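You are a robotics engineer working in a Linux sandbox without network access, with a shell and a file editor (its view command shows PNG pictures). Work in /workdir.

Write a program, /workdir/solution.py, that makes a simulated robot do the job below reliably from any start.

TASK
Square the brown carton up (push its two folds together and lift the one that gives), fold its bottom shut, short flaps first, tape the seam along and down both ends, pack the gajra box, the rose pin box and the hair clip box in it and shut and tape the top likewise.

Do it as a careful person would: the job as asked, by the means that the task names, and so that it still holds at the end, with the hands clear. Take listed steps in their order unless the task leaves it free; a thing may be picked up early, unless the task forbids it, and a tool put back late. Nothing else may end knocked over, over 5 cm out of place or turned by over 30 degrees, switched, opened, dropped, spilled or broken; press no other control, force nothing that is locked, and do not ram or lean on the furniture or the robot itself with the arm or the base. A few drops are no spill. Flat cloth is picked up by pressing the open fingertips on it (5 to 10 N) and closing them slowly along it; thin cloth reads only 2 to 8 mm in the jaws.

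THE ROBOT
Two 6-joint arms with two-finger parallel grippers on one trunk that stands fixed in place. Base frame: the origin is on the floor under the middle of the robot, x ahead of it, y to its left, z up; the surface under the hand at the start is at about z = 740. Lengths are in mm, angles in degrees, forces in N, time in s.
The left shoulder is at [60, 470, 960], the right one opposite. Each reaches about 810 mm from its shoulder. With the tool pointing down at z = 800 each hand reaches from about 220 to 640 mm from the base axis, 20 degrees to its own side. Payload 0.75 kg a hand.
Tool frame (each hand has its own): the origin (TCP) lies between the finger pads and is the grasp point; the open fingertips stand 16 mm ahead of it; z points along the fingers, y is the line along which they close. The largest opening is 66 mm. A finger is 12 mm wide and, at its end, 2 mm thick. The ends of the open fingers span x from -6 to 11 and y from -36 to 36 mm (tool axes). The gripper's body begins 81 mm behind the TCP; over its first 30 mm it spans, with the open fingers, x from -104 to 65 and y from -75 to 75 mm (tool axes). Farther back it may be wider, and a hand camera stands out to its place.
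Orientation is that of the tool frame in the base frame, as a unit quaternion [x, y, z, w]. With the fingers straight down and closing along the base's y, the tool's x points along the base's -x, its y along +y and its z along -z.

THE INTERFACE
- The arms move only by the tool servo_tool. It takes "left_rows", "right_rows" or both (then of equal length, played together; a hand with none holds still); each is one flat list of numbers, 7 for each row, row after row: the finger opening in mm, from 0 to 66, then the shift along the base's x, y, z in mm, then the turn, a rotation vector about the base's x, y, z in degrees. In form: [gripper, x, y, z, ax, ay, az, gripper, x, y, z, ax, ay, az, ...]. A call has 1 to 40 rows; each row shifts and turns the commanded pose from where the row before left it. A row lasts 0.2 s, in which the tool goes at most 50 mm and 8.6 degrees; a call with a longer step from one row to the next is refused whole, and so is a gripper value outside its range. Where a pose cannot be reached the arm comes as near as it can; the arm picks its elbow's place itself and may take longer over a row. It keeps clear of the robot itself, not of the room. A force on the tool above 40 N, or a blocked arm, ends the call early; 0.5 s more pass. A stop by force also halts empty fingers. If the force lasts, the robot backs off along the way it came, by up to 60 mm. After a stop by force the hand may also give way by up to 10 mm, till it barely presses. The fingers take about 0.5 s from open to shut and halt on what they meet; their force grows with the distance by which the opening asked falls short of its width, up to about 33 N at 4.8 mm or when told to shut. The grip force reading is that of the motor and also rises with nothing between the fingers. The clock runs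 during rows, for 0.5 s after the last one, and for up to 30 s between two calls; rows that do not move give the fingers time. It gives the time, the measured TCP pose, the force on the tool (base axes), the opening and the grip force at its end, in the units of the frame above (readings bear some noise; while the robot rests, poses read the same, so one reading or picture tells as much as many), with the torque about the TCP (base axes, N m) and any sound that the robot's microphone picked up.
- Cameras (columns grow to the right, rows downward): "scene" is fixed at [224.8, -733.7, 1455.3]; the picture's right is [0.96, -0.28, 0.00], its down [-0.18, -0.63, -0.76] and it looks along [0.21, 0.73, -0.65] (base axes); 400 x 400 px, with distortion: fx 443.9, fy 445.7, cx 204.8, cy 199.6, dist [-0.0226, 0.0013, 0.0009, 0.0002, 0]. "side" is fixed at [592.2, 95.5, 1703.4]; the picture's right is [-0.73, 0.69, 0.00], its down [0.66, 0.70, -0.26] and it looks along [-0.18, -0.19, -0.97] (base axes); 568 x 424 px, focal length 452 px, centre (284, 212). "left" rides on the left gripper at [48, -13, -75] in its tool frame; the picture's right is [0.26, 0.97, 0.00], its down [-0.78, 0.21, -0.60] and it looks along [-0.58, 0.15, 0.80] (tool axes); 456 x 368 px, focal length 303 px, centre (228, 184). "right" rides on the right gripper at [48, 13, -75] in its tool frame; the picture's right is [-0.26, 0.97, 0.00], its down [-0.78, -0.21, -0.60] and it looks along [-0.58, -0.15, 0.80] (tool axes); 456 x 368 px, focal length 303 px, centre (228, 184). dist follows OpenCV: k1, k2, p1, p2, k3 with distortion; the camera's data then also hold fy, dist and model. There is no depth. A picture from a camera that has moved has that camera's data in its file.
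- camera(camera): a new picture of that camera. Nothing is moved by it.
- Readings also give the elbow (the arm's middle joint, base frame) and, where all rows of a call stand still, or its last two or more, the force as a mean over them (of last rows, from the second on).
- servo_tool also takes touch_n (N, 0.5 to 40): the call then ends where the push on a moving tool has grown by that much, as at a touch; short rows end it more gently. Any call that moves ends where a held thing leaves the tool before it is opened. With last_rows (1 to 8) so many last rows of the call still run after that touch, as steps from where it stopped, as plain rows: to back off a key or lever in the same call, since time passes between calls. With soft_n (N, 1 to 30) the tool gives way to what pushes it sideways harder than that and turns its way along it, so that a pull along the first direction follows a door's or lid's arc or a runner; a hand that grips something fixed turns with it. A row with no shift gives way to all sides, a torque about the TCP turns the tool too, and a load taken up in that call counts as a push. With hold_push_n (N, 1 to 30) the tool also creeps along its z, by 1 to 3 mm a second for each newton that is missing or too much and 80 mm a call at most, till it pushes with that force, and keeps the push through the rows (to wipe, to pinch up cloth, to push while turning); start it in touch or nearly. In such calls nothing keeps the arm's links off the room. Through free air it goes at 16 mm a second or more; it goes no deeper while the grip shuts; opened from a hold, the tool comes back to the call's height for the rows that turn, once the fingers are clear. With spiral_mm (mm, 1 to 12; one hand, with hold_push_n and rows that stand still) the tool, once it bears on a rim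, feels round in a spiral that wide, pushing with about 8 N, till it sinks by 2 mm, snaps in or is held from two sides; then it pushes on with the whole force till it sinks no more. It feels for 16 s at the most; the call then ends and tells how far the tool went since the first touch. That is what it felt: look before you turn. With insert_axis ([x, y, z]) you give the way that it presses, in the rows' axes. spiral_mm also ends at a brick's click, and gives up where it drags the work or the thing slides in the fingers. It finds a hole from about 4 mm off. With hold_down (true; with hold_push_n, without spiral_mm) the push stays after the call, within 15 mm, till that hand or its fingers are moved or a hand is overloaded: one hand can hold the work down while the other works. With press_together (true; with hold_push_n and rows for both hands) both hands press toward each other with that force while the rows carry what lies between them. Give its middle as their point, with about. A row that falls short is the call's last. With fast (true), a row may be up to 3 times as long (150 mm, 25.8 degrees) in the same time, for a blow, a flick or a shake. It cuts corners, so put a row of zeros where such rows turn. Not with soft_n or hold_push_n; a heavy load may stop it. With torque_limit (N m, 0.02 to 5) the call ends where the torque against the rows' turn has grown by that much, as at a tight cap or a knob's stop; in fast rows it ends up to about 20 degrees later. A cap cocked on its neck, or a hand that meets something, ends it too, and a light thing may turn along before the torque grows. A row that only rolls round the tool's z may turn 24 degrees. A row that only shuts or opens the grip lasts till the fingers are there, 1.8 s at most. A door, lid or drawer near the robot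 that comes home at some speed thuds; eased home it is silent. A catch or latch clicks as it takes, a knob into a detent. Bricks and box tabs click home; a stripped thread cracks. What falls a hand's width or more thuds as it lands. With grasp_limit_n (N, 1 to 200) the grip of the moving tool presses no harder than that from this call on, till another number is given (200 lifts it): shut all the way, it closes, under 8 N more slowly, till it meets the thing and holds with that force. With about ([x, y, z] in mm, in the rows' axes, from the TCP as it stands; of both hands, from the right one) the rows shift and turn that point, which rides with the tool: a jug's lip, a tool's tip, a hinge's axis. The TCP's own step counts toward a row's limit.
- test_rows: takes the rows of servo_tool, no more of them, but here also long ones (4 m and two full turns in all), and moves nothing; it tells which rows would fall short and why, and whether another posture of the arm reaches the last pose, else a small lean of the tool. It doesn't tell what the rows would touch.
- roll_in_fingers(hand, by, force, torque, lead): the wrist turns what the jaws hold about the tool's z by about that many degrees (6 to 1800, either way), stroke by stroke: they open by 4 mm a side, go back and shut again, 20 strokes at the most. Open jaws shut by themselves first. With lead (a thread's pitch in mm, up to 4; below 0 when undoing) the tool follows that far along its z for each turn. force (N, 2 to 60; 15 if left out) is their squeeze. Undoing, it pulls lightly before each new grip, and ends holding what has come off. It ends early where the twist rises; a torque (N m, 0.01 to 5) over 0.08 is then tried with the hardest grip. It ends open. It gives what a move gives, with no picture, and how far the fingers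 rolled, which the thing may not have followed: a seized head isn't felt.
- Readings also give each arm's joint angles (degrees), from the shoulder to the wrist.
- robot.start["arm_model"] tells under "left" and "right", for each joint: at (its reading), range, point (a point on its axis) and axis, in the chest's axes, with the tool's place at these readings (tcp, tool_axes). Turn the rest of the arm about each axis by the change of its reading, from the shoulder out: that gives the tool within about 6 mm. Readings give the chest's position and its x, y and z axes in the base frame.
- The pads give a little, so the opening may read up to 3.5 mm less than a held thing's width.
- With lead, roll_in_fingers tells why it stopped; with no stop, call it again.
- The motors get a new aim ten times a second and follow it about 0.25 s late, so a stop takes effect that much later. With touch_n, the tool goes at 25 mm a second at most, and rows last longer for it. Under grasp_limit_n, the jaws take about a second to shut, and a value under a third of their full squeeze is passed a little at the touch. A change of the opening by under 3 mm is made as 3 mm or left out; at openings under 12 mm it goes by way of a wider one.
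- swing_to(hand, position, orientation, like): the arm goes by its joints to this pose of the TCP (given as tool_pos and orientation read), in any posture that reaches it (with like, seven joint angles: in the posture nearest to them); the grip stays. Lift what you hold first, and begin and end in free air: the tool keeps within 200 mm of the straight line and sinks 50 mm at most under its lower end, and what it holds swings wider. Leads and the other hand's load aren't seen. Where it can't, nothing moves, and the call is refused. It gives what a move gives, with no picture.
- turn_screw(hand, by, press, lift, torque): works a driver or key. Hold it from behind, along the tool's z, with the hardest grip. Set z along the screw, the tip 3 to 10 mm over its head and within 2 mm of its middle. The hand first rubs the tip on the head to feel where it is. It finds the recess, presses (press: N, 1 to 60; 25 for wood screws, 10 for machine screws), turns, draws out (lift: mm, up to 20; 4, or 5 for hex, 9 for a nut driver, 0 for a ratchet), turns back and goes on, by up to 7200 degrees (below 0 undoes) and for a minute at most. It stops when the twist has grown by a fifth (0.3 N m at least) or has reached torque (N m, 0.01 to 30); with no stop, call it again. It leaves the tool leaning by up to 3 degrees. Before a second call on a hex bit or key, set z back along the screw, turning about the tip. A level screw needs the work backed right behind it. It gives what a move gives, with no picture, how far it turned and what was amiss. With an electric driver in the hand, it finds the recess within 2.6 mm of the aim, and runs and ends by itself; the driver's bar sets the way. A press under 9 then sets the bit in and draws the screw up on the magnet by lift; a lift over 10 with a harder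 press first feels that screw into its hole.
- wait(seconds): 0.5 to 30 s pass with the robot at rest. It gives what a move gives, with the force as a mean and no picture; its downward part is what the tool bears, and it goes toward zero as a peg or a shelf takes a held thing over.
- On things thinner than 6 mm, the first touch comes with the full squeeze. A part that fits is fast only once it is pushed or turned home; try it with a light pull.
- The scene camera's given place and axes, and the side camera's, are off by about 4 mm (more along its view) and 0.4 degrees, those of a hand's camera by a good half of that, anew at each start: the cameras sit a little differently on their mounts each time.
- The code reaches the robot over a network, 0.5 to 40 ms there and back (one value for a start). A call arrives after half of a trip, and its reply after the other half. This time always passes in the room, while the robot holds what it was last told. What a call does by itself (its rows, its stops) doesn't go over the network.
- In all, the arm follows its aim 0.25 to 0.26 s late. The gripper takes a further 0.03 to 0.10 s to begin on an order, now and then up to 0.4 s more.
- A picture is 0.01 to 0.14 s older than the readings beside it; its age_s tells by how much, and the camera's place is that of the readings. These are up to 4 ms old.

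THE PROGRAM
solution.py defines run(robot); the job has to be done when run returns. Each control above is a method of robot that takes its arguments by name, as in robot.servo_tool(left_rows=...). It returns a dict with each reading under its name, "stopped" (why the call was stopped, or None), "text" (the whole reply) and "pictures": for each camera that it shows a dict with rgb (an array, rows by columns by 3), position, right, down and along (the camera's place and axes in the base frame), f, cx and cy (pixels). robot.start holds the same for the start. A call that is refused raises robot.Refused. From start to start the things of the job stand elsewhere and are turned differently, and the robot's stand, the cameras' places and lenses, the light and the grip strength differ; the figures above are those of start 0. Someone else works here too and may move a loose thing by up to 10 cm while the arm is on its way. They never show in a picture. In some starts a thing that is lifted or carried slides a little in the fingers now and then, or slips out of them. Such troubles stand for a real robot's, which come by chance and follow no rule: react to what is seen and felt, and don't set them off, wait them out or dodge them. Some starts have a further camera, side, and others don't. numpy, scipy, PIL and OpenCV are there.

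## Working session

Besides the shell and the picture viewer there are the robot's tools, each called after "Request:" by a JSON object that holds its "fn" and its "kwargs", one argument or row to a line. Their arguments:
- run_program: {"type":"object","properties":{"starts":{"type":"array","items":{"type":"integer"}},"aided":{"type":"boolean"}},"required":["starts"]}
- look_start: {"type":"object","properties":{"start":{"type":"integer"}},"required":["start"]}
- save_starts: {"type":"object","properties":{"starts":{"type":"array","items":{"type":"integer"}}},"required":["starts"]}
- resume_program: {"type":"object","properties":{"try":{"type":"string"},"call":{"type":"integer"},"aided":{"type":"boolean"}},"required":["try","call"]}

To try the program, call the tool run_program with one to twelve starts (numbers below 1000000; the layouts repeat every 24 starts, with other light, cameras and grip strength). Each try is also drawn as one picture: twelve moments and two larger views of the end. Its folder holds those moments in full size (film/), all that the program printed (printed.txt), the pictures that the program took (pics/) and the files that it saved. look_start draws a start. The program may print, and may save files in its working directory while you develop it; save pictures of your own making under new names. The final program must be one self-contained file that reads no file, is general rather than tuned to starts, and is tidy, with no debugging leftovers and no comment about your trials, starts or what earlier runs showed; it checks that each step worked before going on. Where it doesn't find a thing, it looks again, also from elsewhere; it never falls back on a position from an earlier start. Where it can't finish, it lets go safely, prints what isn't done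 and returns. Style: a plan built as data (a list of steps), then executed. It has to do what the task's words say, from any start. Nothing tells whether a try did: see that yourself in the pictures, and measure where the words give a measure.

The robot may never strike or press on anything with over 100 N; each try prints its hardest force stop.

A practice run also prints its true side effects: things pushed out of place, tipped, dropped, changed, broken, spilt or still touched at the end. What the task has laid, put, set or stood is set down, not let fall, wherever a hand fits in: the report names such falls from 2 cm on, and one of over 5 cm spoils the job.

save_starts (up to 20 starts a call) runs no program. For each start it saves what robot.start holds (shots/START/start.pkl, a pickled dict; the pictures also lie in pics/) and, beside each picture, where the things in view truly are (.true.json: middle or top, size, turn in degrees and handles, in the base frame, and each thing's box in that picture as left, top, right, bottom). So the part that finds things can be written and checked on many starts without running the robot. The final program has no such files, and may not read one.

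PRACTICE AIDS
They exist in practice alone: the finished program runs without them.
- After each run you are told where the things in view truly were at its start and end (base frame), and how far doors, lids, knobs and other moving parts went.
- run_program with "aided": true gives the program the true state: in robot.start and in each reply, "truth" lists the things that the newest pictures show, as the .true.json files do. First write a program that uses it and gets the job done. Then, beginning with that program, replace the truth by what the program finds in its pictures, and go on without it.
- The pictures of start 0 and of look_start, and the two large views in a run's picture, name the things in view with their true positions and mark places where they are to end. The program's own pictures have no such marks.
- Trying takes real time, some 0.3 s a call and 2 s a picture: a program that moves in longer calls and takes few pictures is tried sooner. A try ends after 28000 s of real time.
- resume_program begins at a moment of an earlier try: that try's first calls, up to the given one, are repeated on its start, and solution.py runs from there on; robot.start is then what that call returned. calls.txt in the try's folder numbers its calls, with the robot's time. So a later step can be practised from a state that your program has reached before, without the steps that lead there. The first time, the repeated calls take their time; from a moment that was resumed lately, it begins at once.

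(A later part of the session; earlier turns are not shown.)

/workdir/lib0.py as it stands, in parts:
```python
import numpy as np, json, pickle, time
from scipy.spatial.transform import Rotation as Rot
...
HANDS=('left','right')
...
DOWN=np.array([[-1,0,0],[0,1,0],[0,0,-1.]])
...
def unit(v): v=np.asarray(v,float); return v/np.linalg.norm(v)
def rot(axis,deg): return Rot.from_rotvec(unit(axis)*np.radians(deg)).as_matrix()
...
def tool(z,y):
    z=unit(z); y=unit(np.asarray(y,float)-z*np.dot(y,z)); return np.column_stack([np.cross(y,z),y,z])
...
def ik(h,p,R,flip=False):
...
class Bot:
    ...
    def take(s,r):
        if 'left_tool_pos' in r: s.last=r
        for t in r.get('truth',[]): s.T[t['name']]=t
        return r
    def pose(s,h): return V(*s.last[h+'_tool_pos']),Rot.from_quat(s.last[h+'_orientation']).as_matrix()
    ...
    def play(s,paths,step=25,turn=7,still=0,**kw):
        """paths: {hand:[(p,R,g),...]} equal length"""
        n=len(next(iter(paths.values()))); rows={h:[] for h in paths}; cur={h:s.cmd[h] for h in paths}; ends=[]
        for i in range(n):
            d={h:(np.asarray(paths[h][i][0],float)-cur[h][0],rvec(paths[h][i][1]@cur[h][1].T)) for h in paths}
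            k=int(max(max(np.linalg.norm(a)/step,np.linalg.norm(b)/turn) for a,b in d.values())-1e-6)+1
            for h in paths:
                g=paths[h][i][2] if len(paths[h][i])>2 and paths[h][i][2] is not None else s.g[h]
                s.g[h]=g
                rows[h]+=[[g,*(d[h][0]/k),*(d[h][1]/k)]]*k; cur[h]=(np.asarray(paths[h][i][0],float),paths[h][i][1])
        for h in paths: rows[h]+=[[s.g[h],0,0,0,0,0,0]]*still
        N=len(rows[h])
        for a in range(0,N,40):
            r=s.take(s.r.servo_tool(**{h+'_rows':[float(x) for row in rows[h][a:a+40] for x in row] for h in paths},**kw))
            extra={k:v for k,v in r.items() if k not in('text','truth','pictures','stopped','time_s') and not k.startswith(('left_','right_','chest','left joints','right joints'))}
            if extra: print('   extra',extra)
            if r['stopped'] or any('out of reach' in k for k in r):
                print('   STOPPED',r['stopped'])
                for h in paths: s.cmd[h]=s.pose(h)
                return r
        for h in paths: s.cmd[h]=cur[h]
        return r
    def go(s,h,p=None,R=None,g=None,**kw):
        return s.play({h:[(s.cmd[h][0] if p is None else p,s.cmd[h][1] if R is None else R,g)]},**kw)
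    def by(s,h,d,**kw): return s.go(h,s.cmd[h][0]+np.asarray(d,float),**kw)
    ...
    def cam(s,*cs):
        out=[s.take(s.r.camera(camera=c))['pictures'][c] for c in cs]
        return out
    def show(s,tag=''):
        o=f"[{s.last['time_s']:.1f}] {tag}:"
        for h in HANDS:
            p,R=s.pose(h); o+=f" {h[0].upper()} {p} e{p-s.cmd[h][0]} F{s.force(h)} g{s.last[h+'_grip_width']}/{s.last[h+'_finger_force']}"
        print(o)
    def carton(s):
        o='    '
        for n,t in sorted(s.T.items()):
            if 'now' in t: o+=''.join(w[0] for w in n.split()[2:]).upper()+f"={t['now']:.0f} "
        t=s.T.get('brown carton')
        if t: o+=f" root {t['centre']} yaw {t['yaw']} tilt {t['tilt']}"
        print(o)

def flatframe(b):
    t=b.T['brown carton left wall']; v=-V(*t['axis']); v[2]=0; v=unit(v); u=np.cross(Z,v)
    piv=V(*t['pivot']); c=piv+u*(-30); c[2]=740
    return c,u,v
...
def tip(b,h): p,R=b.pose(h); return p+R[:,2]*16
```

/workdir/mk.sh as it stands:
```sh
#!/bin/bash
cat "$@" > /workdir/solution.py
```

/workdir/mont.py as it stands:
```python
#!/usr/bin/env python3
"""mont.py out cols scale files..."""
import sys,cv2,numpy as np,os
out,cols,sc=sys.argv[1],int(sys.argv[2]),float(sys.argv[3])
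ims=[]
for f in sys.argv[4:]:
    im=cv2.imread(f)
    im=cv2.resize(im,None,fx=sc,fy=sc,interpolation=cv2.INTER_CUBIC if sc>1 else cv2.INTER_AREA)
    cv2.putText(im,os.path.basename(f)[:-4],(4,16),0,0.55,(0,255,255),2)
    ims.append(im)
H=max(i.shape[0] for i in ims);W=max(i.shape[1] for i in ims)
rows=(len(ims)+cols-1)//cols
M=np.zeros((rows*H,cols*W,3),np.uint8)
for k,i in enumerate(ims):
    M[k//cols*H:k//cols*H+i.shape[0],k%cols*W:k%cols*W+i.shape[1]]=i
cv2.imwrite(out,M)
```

Request:
{"fn": "run_program", "kwargs": {
  "starts": [12],
  "aided": true
}}

```text
start 12: the program ran to its end; ended at 76 s after 36 calls; force stops 0; side effects: none; picture: runs/005_start12/film.png
truly, at the start (base frame, mm): brown carton middle [443.0, -66.0, 742.0], turned -90.0 degrees; gajra box middle [363.0, 180.0, 758.0], turned 73.0 degrees; brown carton inside top [403.0, -66.0, 813.0], turned -90.0 degrees; rose pin box middle [469.0, 170.0, 755.0], turned 72.0 degrees; hair clip box middle [594.0, 182.0, 757.0], turned -57.0 degrees; brown carton back bottom flap middle [362.0, -206.0, 751.0], turned to 0.0 degrees (shut 90.0, open 0.0); brown carton front bottom flap middle [362.0, -66.0, 742.0], turned to 0.0 degrees (shut 90.0, open 0.0); brown carton left bottom flap middle [366.0, -36.0, 748.0], turned to 0.0 degrees (shut 90.0, open 0.0); brown carton back wall middle [443.0, -206.0, 751.0], turned to 178.0 degrees (shut 90.0, open 0.0); brown carton left wall middle [443.0, -36.0, 748.0], turned to 2.0 degrees (shut 90.0, open 0.0); brown carton back top flap middle [524.0, -206.0, 751.0], turned to 0.0 degrees (shut 90.0, open 0.0); brown carton front top flap middle [524.0, -66.0, 742.0], turned to 0.0 degrees (shut 90.0, open 0.0);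 brown carton left top flap middle [520.0, -36.0, 748.0], turned to 0.0 degrees (shut 90.0, open 0.0); red tape gun middle [462.0, -437.0, 769.0], turned 2.0 degrees
truly, at the end (base frame, mm): brown carton middle [443.0, -66.0, 742.0], turned -90.0 degrees; gajra box middle [363.0, 180.0, 758.0], turned 73.0 degrees; brown carton inside top [403.0, -66.0, 813.0], turned -90.0 degrees; rose pin box middle [469.0, 170.0, 755.0], turned 72.0 degrees; hair clip box middle [594.0, 182.0, 757.0], turned -57.0 degrees; brown carton left wall middle [443.0, -36.0, 748.0], turned to 2.0 degrees (shut 90.0, open 0.0); brown carton left bottom flap middle [366.0, -36.0, 748.0], turned to 0.0 degrees (shut 90.0, open 0.0); brown carton left top flap middle [520.0, -36.0, 748.0], turned to 0.0 degrees (shut 90.0, open 0.0); brown carton back wall middle [443.0, -206.0, 751.0], turned to 178.0 degrees (shut 90.0, open 0.0); brown carton front bottom flap middle [362.0, -66.0, 742.0], turned to 0.0 degrees (shut 90.0, open 0.0); brown carton back bottom flap middle [362.0, -206.0, 751.0], turned to 0.0 degrees (shut 90.0, open 0.0); brown carton front top flap middle [524.0, -66.0, 742.0], turned to 0.0 degrees (shut 90.0, open 0.0); brown carton back top flap middle [524.0, -206.0, 751.0], turned to 0.0 degrees (shut 90.0, open 0.0); red tape gun middle [462.0, -437.0, 769.0], turned 2.0 degrees; carton leaflet middle [742.0, -136.0, 873.0], turned -90.0 degrees; silk kerchief middle [463.0, -641.0, 765.0], its own corners [[355.0, -660.0, 804.0], [375.0, -545.0, 740.0], [603.0, -679.0, 741.0], [513.0, -765.0, 776.0]], 27% lying open
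truly, parts that move: brown carton back bottom flap turns from 90 (shut) to 0 (open) degrees: 0 at the start, 0 to 0 on the way, 0 at the end; brown carton front bottom flap turns from 90 (shut) to 0 (open) degrees: 0 at the start, 0 to 0 on the way, 0 at the end; brown carton left bottom flap turns from 90 (shut) to 0 (open) degrees: 0 at the start, 0 to 0 on the way, 0 at the end; brown carton back wall turns from 90 (shut) to 0 (open) degrees: 178 at the start, 178 to 178 on the way, 178 at the end; brown carton left wall turns from 90 (shut) to 0 (open) degrees: 2 at the start, 2 to 2 on the way, 2 at the end; brown carton back top flap turns from 90 (shut) to 0 (open) degrees: 0 at the start, 0 to 0 on the way, 0 at the end; brown carton front top flap turns from 90 (shut) to 0 (open) degrees: 0 at the start, 0 to 0 on the way, 0 at the end; brown carton left top flap turns from 90 (shut) to 0 (open) degrees: 0 at the start, 0 to 0 on the way, 0 at the end
2.1  2.2  1. ] g0.0/26.3 R [ 438.3 -247.9  868.6] e[ -2.5  -2.4 -10.3] F[ 0.1 -0.3 -1.9] g0.0/24.5
    BBF=0 BTF=0 BW=178 FBF=0 FTF=0 LBF=0 LTF=0 LW=2 RBF=-0 RW=2  root [443.0, -66.0, 742.0] yaw -90.0 tilt 0
[33.9] arc 70: L [437.5  51.7 758.7] e[1.2 3.9 0. ] F[-2.3  2.   0.8] g0.0/25.3 R [ 438.8 -216.3  883.6] e[-2.  -3.2 -9.6] F[-0.3 -0.3 -1.2] g0.0/24.4
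    BBF=0 BTF=0 BW=178 FBF=0 FTF=0 LBF=0 LTF=0 LW=2 RBF=-0 RW=2  root [443.0, -66.0, 742.0] yaw -90.0 tilt 0
[37.0] arc 90: L [437.5  51.7 758.7] e[1.2 3.9 0. ] F[-2.5  2.2  1. ] g0.0/25.5 R [ 441.1 -167.9  898.5] e[ 0.3 -2.7 -1.9] F[-2.5 -1.6  0.1] g0.0/24.3
    BBF=0 BTF=0 BW=178 FBF=0 FTF=0 LBF=0 LTF=0 LW=2 RBF=-0 RW=2  root [443.0, -66.0, 742.0] yaw -90.0 tilt 0
[39.7] arc 105: L [437.5  51.7 758.7] e[1.2 3.9 0. ] F[-2.4  2.   1. ] g0.0/25.7 R [ 440.9 -132.4  894.3] e[ 0.1 -3.4 -2. ] F[-2.7 -1.8  0.1] g0.0/24.2
    BBF=0 BTF=0 BW=178 FBF=0 FTF=0 LBF=0 LTF=0 LW=2 RBF=-0 RW=2  root [443.0, -66.0, 742.0] yaw -90.0 tilt 0
[42.4] arc 120: L [437.5  51.6 758.7] e[1.2 3.8 0. ] F[-2.1  1.9  1.1] g0.0/25.5 R [441.  -98.4 880.5] e[ 0.2 -3.2 -4. ] F[-2.8 -2.1  0.2] g0.0/24.8
    BBF=0 BTF=0 BW=178 FBF=0 FTF=0 LBF=0 LTF=0 LW=2 RBF=-0 RW=2  root [443.0, -66.0, 742.0] yaw -90.0 tilt 0
[44.4] back: L [437.5  51.6 758.7] e[1.2 3.8 0. ] F[-2.1  2.   1.1] g0.0/25.9 R [ 441.6 -125.   874.3] e[  0.8   0.2 -10.2] F[ 2.9  2.2 -1.3] g0.0/24.4
    BBF=0 BTF=0 BW=178 FBF=0 FTF=0 LBF=0 LTF=0 LW=2 RBF=-0 RW=2  root [443.0, -66.0, 742.0] yaw -90.0 tilt 0
[46.3] back: L [437.5  51.6 758.7] e[1.2 3.8 0. ] F[-2.4  2.   0.8] g0.0/25.9 R [ 441.6 -155.4  874.8] e[ 0.8 -0.2 -9.7] F[ 2.8  1.9 -1.1] g0.0/24.9
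    BBF=0 BTF=0 BW=178 FBF=0 FTF=0 LBF=0 LTF=0 LW=2 RBF=-0 RW=2  root [443.0, -66.0, 742.0] yaw -90.0 tilt 0
[48.2] back: L [437.5  51.6 758.7] e[1.2 3.8 0. ] F[-2.3  1.9  1.2] g0.0/26.0 R [ 442.4 -184.9  877.2] e[ 1.6  0.3 -7.3] F[ 3.1  1.9 -1.2] g0.0/24.5
    BBF=0 BTF=0 BW=178 FBF=0 FTF=0 LBF=0 LTF=0 LW=2 RBF=-0 RW=2  root [443.0, -66.0, 742.0] yaw -90.0 tilt 0
[50.1] back: L [437.5  51.6 758.7] e[1.2 3.8 0. ] F[-2.4  2.1  0.7] g0.0/25.3 R [ 442.  -215.4  877.4] e[ 1.2 -0.2 -7.1] F[ 3.1  1.5 -0.8] g0.0/24.4
    BBF=0 BTF=0 BW=178 FBF=0 FTF=0 LBF=0 LTF=0 LW=2 RBF=-0 RW=2  root [443.0, -66.0, 742.0] yaw -90.0 tilt 0
    BBF=0 BTF=0 BW=178 FBF=0 FTF=0 LBF=0 LTF=0 LW=2 RBF=-0 RW=2  root [443.0, -66.0, 742.0] yaw -90.0 tilt 0
    BBF=0 BTF=0 BW=178 FBF=0 FTF=0 LBF=0 LTF=0 LW=2 RBF=-0 RW=2  root [443.0, -66.0, 742.0] yaw -90.0 tilt 0
```

```bash
cd /workdir; head -32 runs/005_start12/printed.txt | grep -v BBF| cut -c1-220; ./mont.py v/a.png 3 1.0 $(ls runs/005_start12/pics/*.png | grep -v 000_ | head -6)
```

```text
[ 443. -136.  740.] [ 0.  1. -0.] [ 1. -0.  0.]
[ 0.  -0.6 -0.8] [ 0.   0.6 -0.8]
[4.7] above: L [438.5  58.3 782. ] e[-4.5  0.1  3.9] F[ 0.4 -0.3  1. ] g0.0/26.0 R [ 440.3 -334.9  782.5] e[-2.7  0.3  4.4] F[0.2 0.2 1.1] g0.0/24.2
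   extra {'stopped in row 9 (left hand)': "the force on the tool changed by as much as was asked; the commanded pose now lies on the row's line, as far along as the tool got"}
   STOPPED stopped in row 9 (left hand): the force on the tool changed by as much as was asked; the commanded pose now lies on the row's line, as far along as the tool got
[7.0] touch: L [436.3  59.8 756.7] e[0. 0. 0.] F[-0.9 -0.5  3.4] g0.0/25.4 R [ 440.2 -335.   782.5] e[-2.8  0.2  4.4] F[-1.2 -0.8 -0.6] g0.0/24.6
[436.2  50.6 743.6]
[8.3] rest: L [436.2  60.  756.7] e[-0.1  0.2 -2. ] F[ 0.3 -0.8  1. ] g0.0/25.9 R [ 440.2 -335.   782.5] e[-2.8  0.2  4.4] F[-0.4 -0.3 -0.2] g0.0/24.8
   extra {'stopped in row 5 (right hand)': "the force on the tool changed by as much as was asked; the commanded pose now lies on the row's line, as far along as the tool got"}
   STOPPED stopped in row 5 (right hand): the force on the tool changed by as much as was asked; the commanded pose now lies on the row's line, as far along as the tool got
[9.8] touch: L [436.5  59.9 756.9] e[ 0.2  0.1 -1.8] F[ 1.5 -0.1 -0.2] g0.0/25.3 R [ 440.8 -335.2  779.4] e[0. 0. 0.] F[0.3 1.5 1.5] g0.0/25.0
[ 440.9 -325.9  766.4]
[11.1] rest: L [436.5  59.8 756.9] e[ 0.2  0.  -1.8] F[ 1.1 -0.9 -0.1] g0.0/26.2 R [ 440.1 -335.2  779.3] e[-0.7  0.  -2.1] F[1.7 0.5 1.2] g0.0/24.8
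[12.8] L in: L [437.5  51.7 758.7] e[1.2 3.9 0. ] F[-1.9  2.5  0.9] g0.0/25.7 R [ 440.  -335.2  779.3] e[-0.8  0.  -2.1] F[1.4 0.6 1.5] g0.0/24.3
[14.4] R in: L [437.5  51.7 758.7] e[1.2 3.9 0. ] F[-2.5  2.   1.1] g0.0/25.6 R [ 440.6 -335.   779.1] e[-0.2 -5.8 -2.3] F[ 1.1 -1.7  2.4] g0.0/24.6
[15.9] R in: L [437.5  51.7 758.7] e[1.2 3.9 0. ] F[-2.5  1.9  1. ] g0.0/25.6 R [ 438.9 -325.8  779.2] e[-1.9 -2.6 -2.2] F[-1.  -0.6  0.8] g0.0/24.5
[17.4] R in: L [437.5  51.7 758.7] e[1.2 3.9 0. ] F[-2.6  2.   1.2] g0.0/25.2 R [ 438.1 -318.8  779.4] e[-2.7 -1.6 -2. ] F[-0.3 -0.5 -0.5] g0.0/24.6
[18.9] R in: L [437.5  51.7 758.7] e[1.2 3.9 0. ] F[-2.2  2.1  1. ] g0.0/25.7 R [ 437.3 -312.   779.2] e[-3.5 -0.8 -2.2] F[-1.3 -0.2  0.2] g0.0/23.5
[20.4] R in: L [437.5  51.7 758.7] e[1.2 3.9 0. ] F[-2.3  2.3  1.3] g0.0/26.1 R [ 438.4 -306.9  780.3] e[-2.4 -1.7 -1.1] F[-1.9 -0.3  0.7] g0.0/24.2
[22.3] arc 8: L [437.5  51.7 758.7] e[1.2 3.9 0. ] F[-2.2  2.3  0.9] g0.0/25.5 R [ 436.8 -306.6  793. ] e[-4.  -2.8 -7.9] F[-0.4 -0.3 -1.9] g0.0/24.7
[24.2] arc 15: L [437.5  51.7 758.7] e[1.2 3.9 0. ] F[-2.4  2.2  1.1] g0.0/25.6 R [ 437.4 -302.7  810.3] e[-3.4 -2.3 -7.3] F[ 0.2 -0.  -1.6] g0.0/24.4
[26.4] arc 25: L [437.5  51.7 758.7] e[1.2 3.9 0. ] F[-2.   2.1  1.1] g0.0/26.0 R [ 437.3 -295.4  832.1] e[-3.5 -3.3 -8.5] F[-0.  -0.2 -2. ] g0.0/24.7
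[28.7] arc 40: L [437.5  51.7 758.7] e[1.2 3.9 0. ] F[-2.1  2.1  1.1] g0.0/25.3 R [ 437.9 -274.1  848.4] e[-2.9 -1.7 -9.5] F[-0.6 -0.4 -2.2] g0.0/24.4
```

View /workdir/v/a.png

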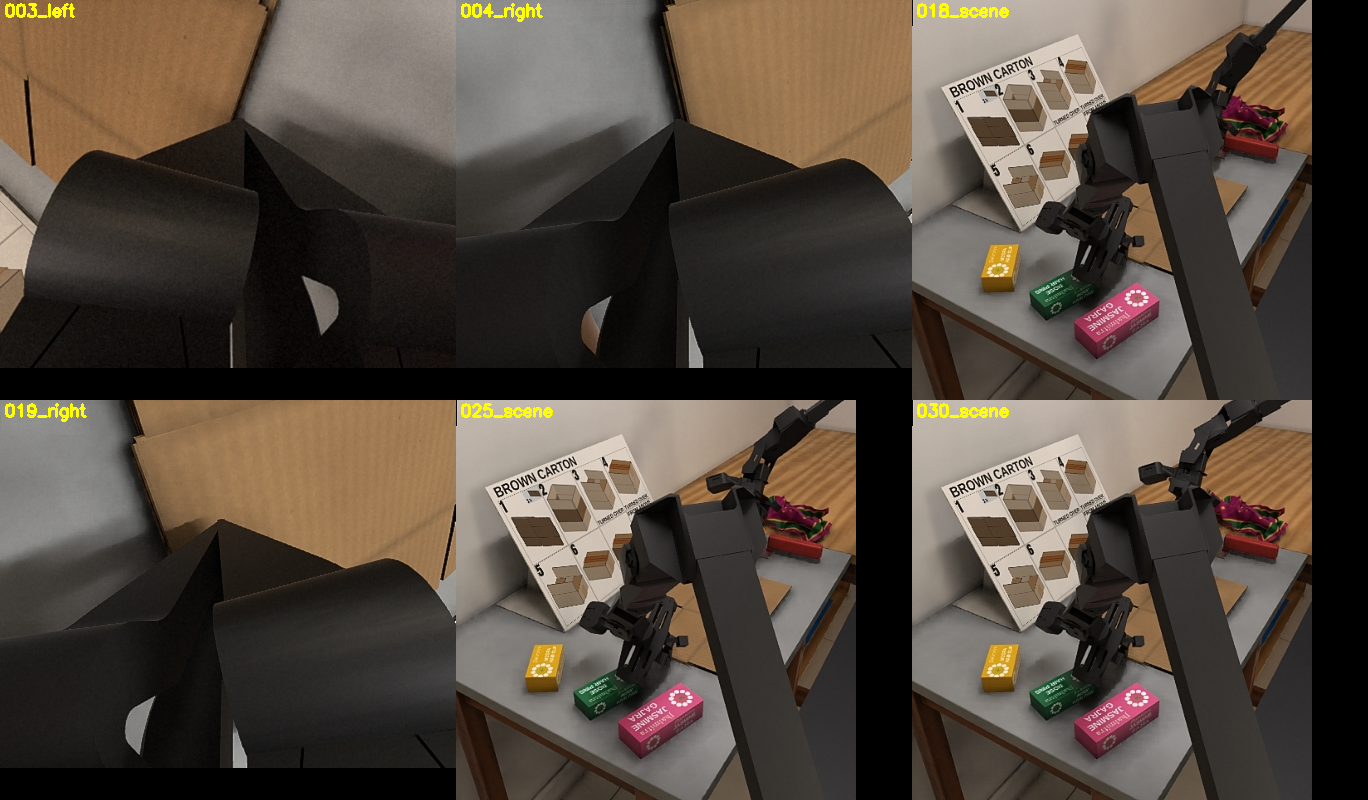

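```bash
cd /workdir; python3 - <<'EOF'
s=open('lib0.py').read()
s=s.replace("import numpy as np, json, pickle, time","import numpy as np, json, pickle, time, builtins\n_LOG=open('log.txt','a')\ndef print(*a,**k): builtins.print(*a,file=_LOG,flush=True,**k)")
s=s.replace("if extra: print('   extra',extra)","if extra and not r['stopped']: print('   extra',extra)")
s=s.replace("print('   STOPPED',r['stopped'])","print('   STOPPED',str(r['stopped'])[:90])")
open('lib0.py','w').write(s)
EOF
cat > e3.py <<'EOF'
def run(robot):
    b=Bot(robot)
    P=robot.start['pictures']['side']; al=P['along']; ctr=P['position']+al*520
    b.go('left',[250,400,1000],DOWN)
    z=unit(Y-al*al[1]); out=[]
    for k,(y,g) in enumerate([(np.cross(al,z),66),(np.cross(al,z),0),(al,0),(al,66)]):
        R=tool(z,y)
        if k<2 and R[2,0]>0: R=tool(z,-y)
        p=ctr+z*80
        print(ik('right',p,R))
        b.go('right',p,R,g,still=5); b.show(); pic=b.cam('side')[0]
        out.append((pic,b.pose('right')))
    pickle.dump(out,open('sil.pkl','wb'))
EOF
./mk.sh lib0.py e3.py
```

```text
(no output)
```

Request:
{"fn": "run_program", "kwargs": {
  "starts": [3]
}}

```text
start 3: the program ran to its end; ended at 14 s after 9 calls; force stops 0; side effects: none; picture: runs/006_start3/film.png
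truly, at the start (base frame, mm): gajra box middle [299.0, 128.0, 758.0], turned -166.0 degrees; brown carton inside top [406.0, -126.0, 813.0], turned -96.0 degrees; rose pin box middle [430.0, 150.0, 755.0], turned -90.0 degrees; hair clip box middle [459.0, 25.0, 757.0], turned -9.0 degrees; brown carton back wall middle [430.0, -270.0, 751.0], turned to 178.0 degrees (shut 90.0, open 0.0); brown carton back bottom flap middle [350.0, -261.0, 751.0], turned to 0.0 degrees (shut 90.0, open 0.0); brown carton right wall middle [427.0, -300.0, 744.0], turned to 2.0 degrees (shut 90.0, open 0.0); brown carton back top flap middle [511.0, -278.0, 751.0], turned to 0.0 degrees (shut 90.0, open 0.0); brown carton right bottom flap middle [350.0, -291.0, 744.0], turned to -0.0 degrees (shut 90.0, open 0.0); brown carton left wall middle [448.0, -101.0, 748.0], turned to 2.0 degrees (shut 90.0, open 0.0); brown carton front bottom flap middle [364.0, -122.0, 742.0], turned to 0.0 degrees (shut 90.0, open 0.0); brown carton right top flap middle [504.0, -308.0, 744.0], turned to -0.0 degrees (shut 90.0, open 0.0); brown carton left bottom flap middle [371.0, -92.0, 748.0], turned to 0.0 degrees (shut 90.0, open 0.0); brown carton front top flap middle [526.0, -139.0, 742.0], turned to 0.0 degrees (shut 90.0, open 0.0); brown carton left top flap middle [525.0, -109.0, 748.0], turned to 0.0 degrees (shut 90.0, open 0.0); carton leaflet middle [692.0, -186.0, 873.0], turned -90.0 degrees
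truly, at the end (base frame, mm): gajra box middle [299.0, 128.0, 758.0], turned -166.0 degrees; brown carton inside top [406.0, -126.0, 813.0], turned -96.0 degrees; rose pin box middle [430.0, 150.0, 755.0], turned -90.0 degrees; hair clip box middle [459.0, 25.0, 757.0], turned -9.0 degrees
truly, parts that move: brown carton back wall turns from 90 (shut) to 0 (open) degrees: 178 at the start, 178 to 178 on the way, 178 at the end; brown carton back bottom flap turns from 90 (shut) to 0 (open) degrees: 0 at the start, 0 to 0 on the way, 0 at the end; brown carton right wall turns from 90 (shut) to 0 (open) degrees: 2 at the start, 2 to 2 on the way, 2 at the end; brown carton back top flap turns from 90 (shut) to 0 (open) degrees: 0 at the start, 0 to 0 on the way, 0 at the end; brown carton right bottom flap turns from 90 (shut) to 0 (open) degrees: -0 at the start, -0 to -0 on the way, -0 at the end; brown carton left wall turns from 90 (shut) to 0 (open) degrees: 2 at the start, 2 to 2 on the way, 2 at the end; brown carton front bottom flap turns from 90 (shut) to 0 (open) degrees: 0 at the start, 0 to 0 on the way, 0 at the end; brown carton right top flap turns from 90 (shut) to 0 (open) degrees: -0 at the start, -0 to -0 on the way, -0 at the end
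```

```bash
cd /workdir; ls runs/006_start3; cat runs/006_start3/log.txt; cat > sil.py <<'EOF'
import pickle,numpy as np,cv2
from scipy.ndimage import map_coordinates
out=pickle.load(open('runs/006_start3/sil.pkl','rb'))
def proj(P,X):
    d=X-P['position']; z=d@P['along']; return P['cx']+P['f']*(d@P['right'])/z,P['cy']+P['f']*(d@P['down'])/z
ims=[];S=2.5
for k,(P,(p,R)) in enumerate(out):
    a=np.arange(-120,120,1/S); zz=np.arange(-230,40,1/S)
    A,ZZ=np.meshgrid(a,zz)
    X=p+ZZ[...,None]*R[:,2]+A[...,None]*R[:,1 if k<2 else 0]
    u,v=proj(P,X)
    im=cv2.remap(P['rgb'],u.astype('f'),v.astype('f'),cv2.INTER_CUBIC)
    im=(255*(im/255.)**0.6).astype('uint8')
    for t in range(-100,101,20):
        cv2.line(im,(int((t+120)*S),0),(int((t+120)*S),im.shape[0]),(0,255,255) if t else (255,0,0),1); cv2.putText(im,str(t),(int((t+120)*S)+2,im.shape[0]-5),0,.4,(255,255,0),1)
    for t in range(-220,40,20):
        cv2.line(im,(0,int((t+230)*S)),(im.shape[1],int((t+230)*S)),(0,255,255) if t else (255,0,0),1); cv2.putText(im,str(t),(2,int((t+230)*S)-2),0,.4,(255,255,0),1)
    ims.append(im)
cv2.imwrite('v/a.png',np.vstack([np.hstack(ims[:2]),np.hstack(ims[2:])])[...,::-1])
EOF
python3 sil.py
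```

```text
calls.txt
film
film.png
log.txt
pics
printed.txt
sil.pkl
solution.py
[  48.4   -0.3   99.6  103.7   43.7 -120.1]
[8.3] : L [ 247.3  397.5 1004.9] e[-2.7 -2.5  4.9] F[ 1.6 -1.   1.3] g66.0/0.0 R [ 298.7   -5.9 1216.9] e[ 5.6 -0.5 -3.4] F[-1.5 -2.1 -0.7] g66.0/0.1
[  48.4   -0.3   99.6  103.7   43.7 -120.1]
[10.4] : L [ 247.3  397.5 1004.9] e[-2.7 -2.5  4.9] F[ 1.5 -1.   1.1] g66.0/0.0 R [ 298.8   -5.8 1217.4] e[ 5.7 -0.4 -2.9] F[-1.9 -2.1 -1. ] g0.0/23.6
[ 48.4  -0.3  99.6 103.7  43.7 149.9]
   extra {'right hand out of reach, approached as far as the arm can': 'row 10 (row 10: joint 6 at its end (1 is at the shoulder); short by 1.0 mm and 6.0 degrees)'}
   STOPPED None
[12.9] : L [ 247.3  397.5 1004.9] e[-2.7 -2.5  4.9] F[ 1.9 -1.   0.8] g66.0/0.1 R [ 296.7   -4.1 1216.7] e[0. 0. 0.] F[-1.7 -1.1 -0.9] g0.0/23.6
[ 48.4  -0.3  99.6 103.7  43.7 149.9]
   extra {'right hand out of reach, approached as far as the arm can': 'row 1 (row 1: joint 6 at its end (1 is at the shoulder); short by 2.0 mm and 5.0 degrees)'}
   STOPPED None
[14.2] : L [ 247.3  397.5 1004.9] e[-2.7 -2.5  4.9] F[ 1.5 -0.6  1.1] g66.0/0.0 R [ 296.5   -4.3 1218.6] e[0. 0. 0.] F[-1.6 -1.  -1.2] g66.0/0.0
```

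View /workdir/v/a.png

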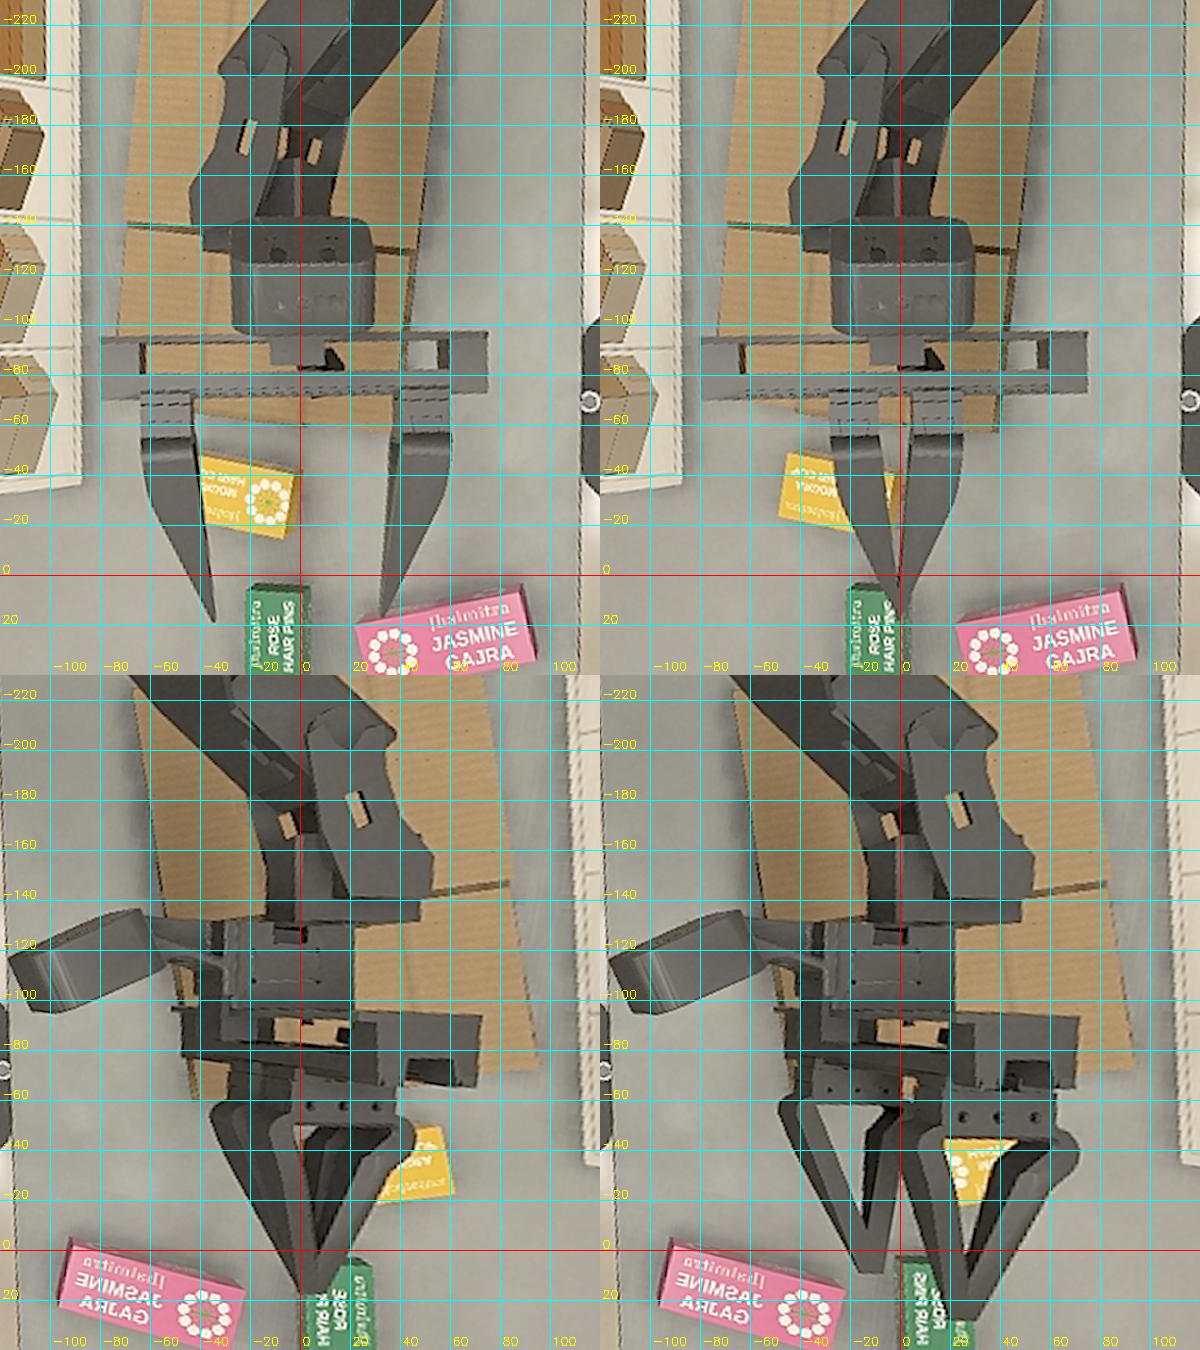

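```bash
cd /workdir; cat > e2.py <<'EOF'
def run(robot):
    b=Bot(robot)
    c,u,v=flatframe(b); print(c,u,v)
    def RLf(t): return rot(v,-t)@tool(-Z,v)
    def RRf(t): return rot(v,t)@tool(-Z,-v)
    RL=RLf(10); RR=RRf(12)
    print(RL[:,0],RR[:,0])
    L=c+u*190; R=c-u*190
    def P(t,R,g=40): return (t-R[:,2]*16,R,g)
    b.play({'left':[P(L+Z*100,RL)],'right':[P(R+Z*100,RR)]})
    b.play({'left':[P(L+Z*25,RL)],'right':[P(R+Z*25,RR)]},still=3)
    b.show('above'); b.cam('left','right')
    for h in HANDS:
        b.by(h,[0,0,-45],touch_n=4,step=3); b.show('touch'); print(tip(b,h))
    b.play({'left':[P(c+u*172,RL)],'right':[P(c-u*168,RR)]},step=4,still=3); b.show('in'); b.carton()
    b.play({'left':[P(c+u*166,RL)],'right':[P(c-u*162,RR)]},step=4,still=3); b.show('in'); b.carton()
    b.cam('left','right')
    for a,sh,tl,tr in [(8,0,10,12),(15,0,10,20),(25,0,10,30),(40,20,20,40),(55,40,30,45),(70,50,42,50),(80,50,42,55),(90,50,42,55)]:
        ar=np.radians(a)
        b.play({'left':[P(c+u*(168-sh)+Z*3,RLf(tl))],'right':[P(c+u*(-25-sh-140*np.cos(ar))+Z*(5+140*np.sin(ar)*(1 if a<30 else .85)),RRf(tr))]},step=5,still=3); b.show(f'arc {a}'); b.carton()
        if a in(40,90,120): b.cam('side')
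    b.take(robot.wait(seconds=5)); b.carton()
    for i in range(4):
        b.by('right',-u*20,step=8,still=3); b.show('back'); b.carton()
    b.take(robot.wait(seconds=5)); b.carton()
    b.take(robot.wait(seconds=20)); b.carton(); b.cam('scene','side')
EOF
./mk.sh lib0.py e2.py
```

```text
(no output)
```

Request:
{"fn": "run_program", "kwargs": {
  "starts": [12],
  "aided": true
}}

```text
start 12: the program ran to its end; ended at 70 s after 29 calls; force stops 0; side effects: none; picture: runs/007_start12/film.png
truly, at the start (base frame, mm): brown carton middle [443.0, -66.0, 742.0], turned -90.0 degrees; gajra box middle [363.0, 180.0, 758.0], turned 73.0 degrees; brown carton inside top [403.0, -66.0, 813.0], turned -90.0 degrees; rose pin box middle [469.0, 170.0, 755.0], turned 72.0 degrees; hair clip box middle [594.0, 182.0, 757.0], turned -57.0 degrees; brown carton back bottom flap middle [362.0, -206.0, 751.0], turned to 0.0 degrees (shut 90.0, open 0.0); brown carton front bottom flap middle [362.0, -66.0, 742.0], turned to 0.0 degrees (shut 90.0, open 0.0); brown carton left bottom flap middle [366.0, -36.0, 748.0], turned to 0.0 degrees (shut 90.0, open 0.0); brown carton back wall middle [443.0, -206.0, 751.0], turned to 178.0 degrees (shut 90.0, open 0.0); brown carton left wall middle [443.0, -36.0, 748.0], turned to 2.0 degrees (shut 90.0, open 0.0); brown carton back top flap middle [524.0, -206.0, 751.0], turned to 0.0 degrees (shut 90.0, open 0.0); brown carton front top flap middle [524.0, -66.0, 742.0], turned to 0.0 degrees (shut 90.0, open 0.0); brown carton left top flap middle [520.0, -36.0, 748.0], turned to 0.0 degrees (shut 90.0, open 0.0); red tape gun middle [462.0, -437.0, 769.0], turned 2.0 degrees
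truly, at the end (base frame, mm): brown carton middle [471.0, -74.0, 742.0], turned -91.0 degrees; gajra box middle [363.0, 180.0, 758.0], turned 73.0 degrees; brown carton inside top [432.0, -74.0, 813.0], turned -91.0 degrees; rose pin box middle [469.0, 170.0, 755.0], turned 72.0 degrees; hair clip box middle [594.0, 182.0, 757.0], turned -57.0 degrees; brown carton left wall middle [472.0, -44.0, 748.0], turned to 2.0 degrees (shut 90.0, open 0.0); brown carton left top flap middle [549.0, -46.0, 748.0], turned to 0.2 degrees (shut 90.0, open 0.0); red tape gun middle [462.0, -437.0, 769.0], turned 2.0 degrees; brown carton front top flap middle [552.0, -76.0, 742.0], turned to 0.0 degrees (shut 90.0, open 0.0); brown carton left bottom flap middle [394.0, -43.0, 748.0], turned to 0.1 degrees (shut 90.0, open 0.0); brown carton front bottom flap middle [390.0, -73.0, 742.0], turned to 0.2 degrees (shut 90.0, open 0.0); brown carton right top flap middle [545.0, -246.0, 744.0], turned to 0.0 degrees (shut 90.0, open 0.0); brown carton back wall middle [469.0, -214.0, 751.0], turned to 178.0 degrees (shut 90.0, open 0.0); brown carton back bottom flap middle [387.0, -213.0, 750.0], turned to 0.3 degrees (shut 90.0, open 0.0); brown carton back top flap middle [550.0, -216.0, 750.0], turned to 0.4 degrees (shut 90.0, open 0.0); silk kerchief middle [463.0, -641.0, 765.0], its own corners [[355.0, -660.0, 804.0], [375.0, -545.0, 740.0], [603.0, -679.0, 741.0], [513.0, -765.0, 776.0]], 27% lying open
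truly, parts that move: brown carton back bottom flap turns from 90 (shut) to 0 (open) degrees: 0 at the start, 0 to 0.3 on the way, 0.3 at the end; brown carton front bottom flap turns from 90 (shut) to 0 (open) degrees: 0 at the start, 0 to 0.4 on the way, 0.2 at the end; brown carton left bottom flap turns from 90 (shut) to 0 (open) degrees: 0 at the start, 0 to 0.1 on the way, 0.1 at the end; brown carton back wall turns from 90 (shut) to 0 (open) degrees: 178 at the start, 177.9 to 178 on the way, 178 at the end; brown carton left wall turns from 90 (shut) to 0 (open) degrees: 2 at the start, 2 to 2.1 on the way, 2 at the end; brown carton back top flap turns from 90 (shut) to 0 (open) degrees: 0 at the start, 0 to 0.4 on the way, 0.4 at the end; brown carton front top flap turns from 90 (shut) to 0 (open) degrees: 0 at the start, 0 to 0.1 on the way, 0 at the end; brown carton left top flap turns from 90 (shut) to 0 (open) degrees: 0 at the start, 0 to 0.2 on the way, 0.2 at the end
```

```bash
cd /workdir; cat > last.sh <<'EOF'
#!/bin/bash
# last.sh [cols scale]: print log of newest run and montage its pictures
d=$(ls -d runs/* | tail -1); echo $d; cat $d/log.txt | cut -c1-${W:-200} | tail -${N:-80}
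./mont.py v/a.png ${1:-3} ${2:-1.0} $(ls $d/pics/*.png | grep -v /000_ | tail -${3:-12}) 2>/dev/null
EOF
chmod +x last.sh; ./last.sh
```

```text
runs/007_start12
[ 443. -136.  740.] [ 0.  1. -0.] [ 1. -0.  0.]
[ 0.   1.  -0.2] [ 0.  -1.  -0.2]
[4.9] above: L [437.2  57.5 783.8] e[-5.8  0.7  3. ] F[ 0.1 -0.2  0.9] g40.0/0.1 R [ 440.7 -328.4  786.2] e[-2.3  0.9  5.5] F[0.3 0.4 1.1] g40.0/0.1
   STOPPED stopped in row 10 (left hand): the force on the tool changed by as much as was asked; the 
[7.3] touch: L [436.8  59.  759.3] e[0. 0. 0.] F[-1.   0.4  4.4] g40.0/0.1 R [ 440.5 -329.2  785.9] e[-2.5  0.1  5.2] F[ 0.1 -0.3  0.6] g40.0/0.0
[436.3  56.3 743.5]
   STOPPED stopped in row 12 (right hand): the force on the tool changed by as much as was asked; the
[10.2] touch: L [436.8  59.2 759.3] e[0.  0.2 0. ] F[-1.2  1.1  2.6] g40.0/0.0 R [ 442.6 -329.1  760.8] e[0. 0. 0.] F[ 0.7 -0.5  4.1] g39.7/0.2
[ 442.3 -325.6  745.2]
[12.5] in: L [445.9  41.2 759.6] e[2.9 2.4 3.8] F[-1.4  2.   1.1] g40.0/0.0 R [ 443.2 -327.6  760.3] e[  0.2 -20.3   4.6] F[ -8.  -10.7  16.6] g38.9/0.1
    BBF=0 BTF=0 BW=178 FBF=0 FTF=0 LBF=0 LTF=0 LW=2 RBF=-0 RTF=-0 RW=2  root [442.0, -68.0, 742.0] yaw -90.0 tilt 0
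[14.0] in: L [445.7  36.9 759.5] e[2.7 4.1 3.7] F[-3.   4.5  3. ] g40.0/0.1 R [ 446.2 -319.1  760.2] e[  3.2 -17.8   4.5] F[-4.2 -8.6  8.8] g39.7/0.1
    BBF=0 BTF=0 BW=178 FBF=0 FTF=0 LBF=0 LTF=0 LW=2 RBF=-0 RTF=-0 RW=2  root [439.0, -72.0, 742.0] yaw -88.0 tilt 0
[16.2] arc 8: L [448.5  40.2 759.4] e[5.5 5.4 0.6] F[-0.5  3.9  5.2] g40.0/0.0 R [ 441.  -315.1  770.7] e[ -2.  -12.1  -9.4] F[ 1.2 -4.2 -2.1] g40.0/0.9
    BBF=0 BTF=0 BW=178 FBF=0 FTF=0 LBF=0 LTF=0 LW=2 RBF=-0 RTF=-0 RW=2  root [430.0, -69.0, 745.0] yaw -87.0 tilt 2
[18.1] arc 15: L [450.5  42.5 759.4] e[7.5 7.7 0.6] F[-0.4  4.9  5.3] g40.0/0.1 R [ 444.3 -313.9  787.2] e[  1.3 -12.2  -9.1] F[ 3.  -6.3 -1.4] g40.0/0.0
    BBF=0 BTF=0 BW=178 FBF=0 FTF=0 LBF=-0 LTF=0 LW=2 RBF=-0 RTF=-0 RW=2  root [431.0, -66.0, 750.0] yaw -87.0 tilt 4
[20.2] arc 25: L [451.5  43.6 759.3] e[8.5 8.8 0.5] F[-0.6  6.3  5. ] g40.0/0.6 R [ 446.3 -313.3  811.4] e[  3.3 -17.4  -6.6] F[ 2.7 -9.4 -0.4] g40.0/0.4
    BBF=0 BTF=0 BW=178 FBF=0 FTF=0 LBF=-0 LTF=0 LW=2 RBF=-0 RTF=-0 RW=2  root [432.0, -65.0, 757.0] yaw -87.0 tilt 9
[22.1] arc 40: L [460.9  41.3 759.7] e[17.9 23.8  1.7] F[-3.2 15.6 14. ] g40.9/2.6 R [ 449.8 -317.1  826.9] e[  6.8 -18.6  -6.8] F[  2.4 -10.4   0.4] g40.0/0.1
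    BBF=0 BTF=0 BW=178 FBF=0 FTF=0 LBF=-0 LTF=0 LW=2 RBF=-0 RTF=-0 RW=2  root [439.0, -67.0, 763.0] yaw -88.0 tilt 12
[24.2] arc 55: L [473.7  34.9 760.5] e[30.7 34.9  3.6] F[-4.8 23.8 17.1] g40.9/2.5 R [ 453.5 -321.8  847.2] e[ 10.5 -29.2  -6.6] F[  1.2 -15.6   2.5] g40.0/0.0
    BBF=0 BTF=0 BW=178 FBF=0 FTF=0 LBF=-0 LTF=0 LW=2 RBF=-0 RTF=-0 RW=2  root [449.0, -74.0, 771.0] yaw -90.0 tilt 15
[26.5] arc 70: L [494.8  38.2 761.4] e[51.8 45.5  6.5] F[ 1.4 22.5  9.8] g39.4/0.0 R [ 461.5 -317.8  861.3] e[ 18.5 -46.7  -5.8] F[ -0.8 -24.2   6.1] g40.0/0.4
    BBF=0 BTF=0 BW=178 FBF=0 FTF=0 LBF=-0 LTF=0 LW=2 RBF=-0 RTF=-0 RW=2  root [467.0, -72.0, 776.0] yaw -92.0 tilt 17
   STOPPED stopped in row 7 (right hand): the arm was blocked (hand on something outside); the comman
[28.4] arc 80: L [496.9  39.3 761.1] e[0. 0. 0.] F[ 1.2 22.3  9.4] g40.0/0.0 R [ 466.7 -309.1  872.7] e[0. 0. 0.] F[ -4.9 -32.5  12.9] g40.0/0.1
    BBF=0 BTF=0 BW=178 FBF=0 FTF=0 LBF=-0 LTF=0 LW=2 RBF=-0 RTF=-0 RW=2  root [470.0, -70.0, 781.0] yaw -92.0 tilt 21
   STOPPED stopped in row 15 (right hand): the arm was blocked (hand on something outside); the comma
[31.7] arc 90: L [497.3  41.8 761.3] e[0. 0. 0.] F[-0.4  1.   0.6] g40.0/0.0 R [ 472.8 -308.4  873.6] e[0. 0. 0.] F[-0.5 -1.3  0.6] g40.0/0.1
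    BBF=0 BTF=0 BW=178 FBF=0 FTF=0 LBF=-0 LTF=0 LW=2 RBF=-0 RTF=-0 RW=2  root [472.0, -67.0, 781.0] yaw -91.0 tilt 21
    BBF=0 BTF=0 BW=178 FBF=0 FTF=0 LBF=-0 LTF=0 LW=2 RBF=-0 RTF=-0 RW=2  root [472.0, -67.0, 781.0] yaw -91.0 tilt 21
   extra {'stops so far': 2}
[38.9] back: L [497.4  41.8 761.3] e[0.1 0.  0. ] F[-0.7  0.4  0.3] g40.0/0.0 R [ 471.6 -326.3  873.6] e[-1.2  2.1  0. ] F[-0.   0.3  0.3] g40.0/0.1
    BBF=0 BTF=0 BW=178 FBF=0 FTF=0 LBF=0 LTF=0 LW=2 RBF=0 RTF=0 RW=2  root [471.0, -74.0, 742.0] yaw -91.0 tilt 0
   extra {'stops so far': 2}
[40.6] back: L [497.4  41.8 761.3] e[0.1 0.  0. ] F[-0.7  0.2  0.4] g40.0/0.1 R [ 469.9 -345.   873.6] e[-2.9  3.4  0. ] F[-1.9  0.3  0. ] g40.0/0.1
    BBF=0 BTF=0 BW=178 FBF=0 FTF=0 LBF=0 LTF=0 LW=2 RBF=0 RTF=0 RW=2  root [471.0, -74.0, 742.0] yaw -91.0 tilt 0
   extra {'stops so far': 2}
[42.4] back: L [497.4  41.8 761.3] e[0.1 0.  0. ] F[-0.7  0.1  0.3] g40.0/0.0 R [ 469.1 -364.2  874.4] e[-3.7  4.2  0.8] F[-1.9  0.7  0.1] g40.0/0.1
    BBF=0 BTF=0 BW=178 FBF=0 FTF=0 LBF=0 LTF=0 LW=2 RBF=0 RTF=0 RW=2  root [471.0, -74.0, 742.0] yaw -91.0 tilt 0
   extra {'stops so far': 2}
[44.1] back: L [497.4  41.8 761.3] e[0.1 0.  0. ] F[-0.8  0.2  0.5] g40.0/0.0 R [ 469.7 -384.8  876. ] e[-3.1  3.6  2.4] F[-2.3  0.8  0.4] g40.0/0.0
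    BBF=0 BTF=0 BW=178 FBF=0 FTF=0 LBF=0 LTF=0 LW=2 RBF=0 RTF=0 RW=2  root [471.0, -74.0, 742.0] yaw -91.0 tilt 0
    BBF=0 BTF=0 BW=178 FBF=0 FTF=0 LBF=0 LTF=0 LW=2 RBF=0 RTF=0 RW=2  root [471.0, -74.0, 742.0] yaw -91.0 tilt 0
    BBF=0 BTF=0 BW=178 FBF=0 FTF=0 LBF=0 LTF=0 LW=2 RBF=0 RTF=0 RW=2  root [471.0, -74.0, 742.0] yaw -91.0 tilt 0
```

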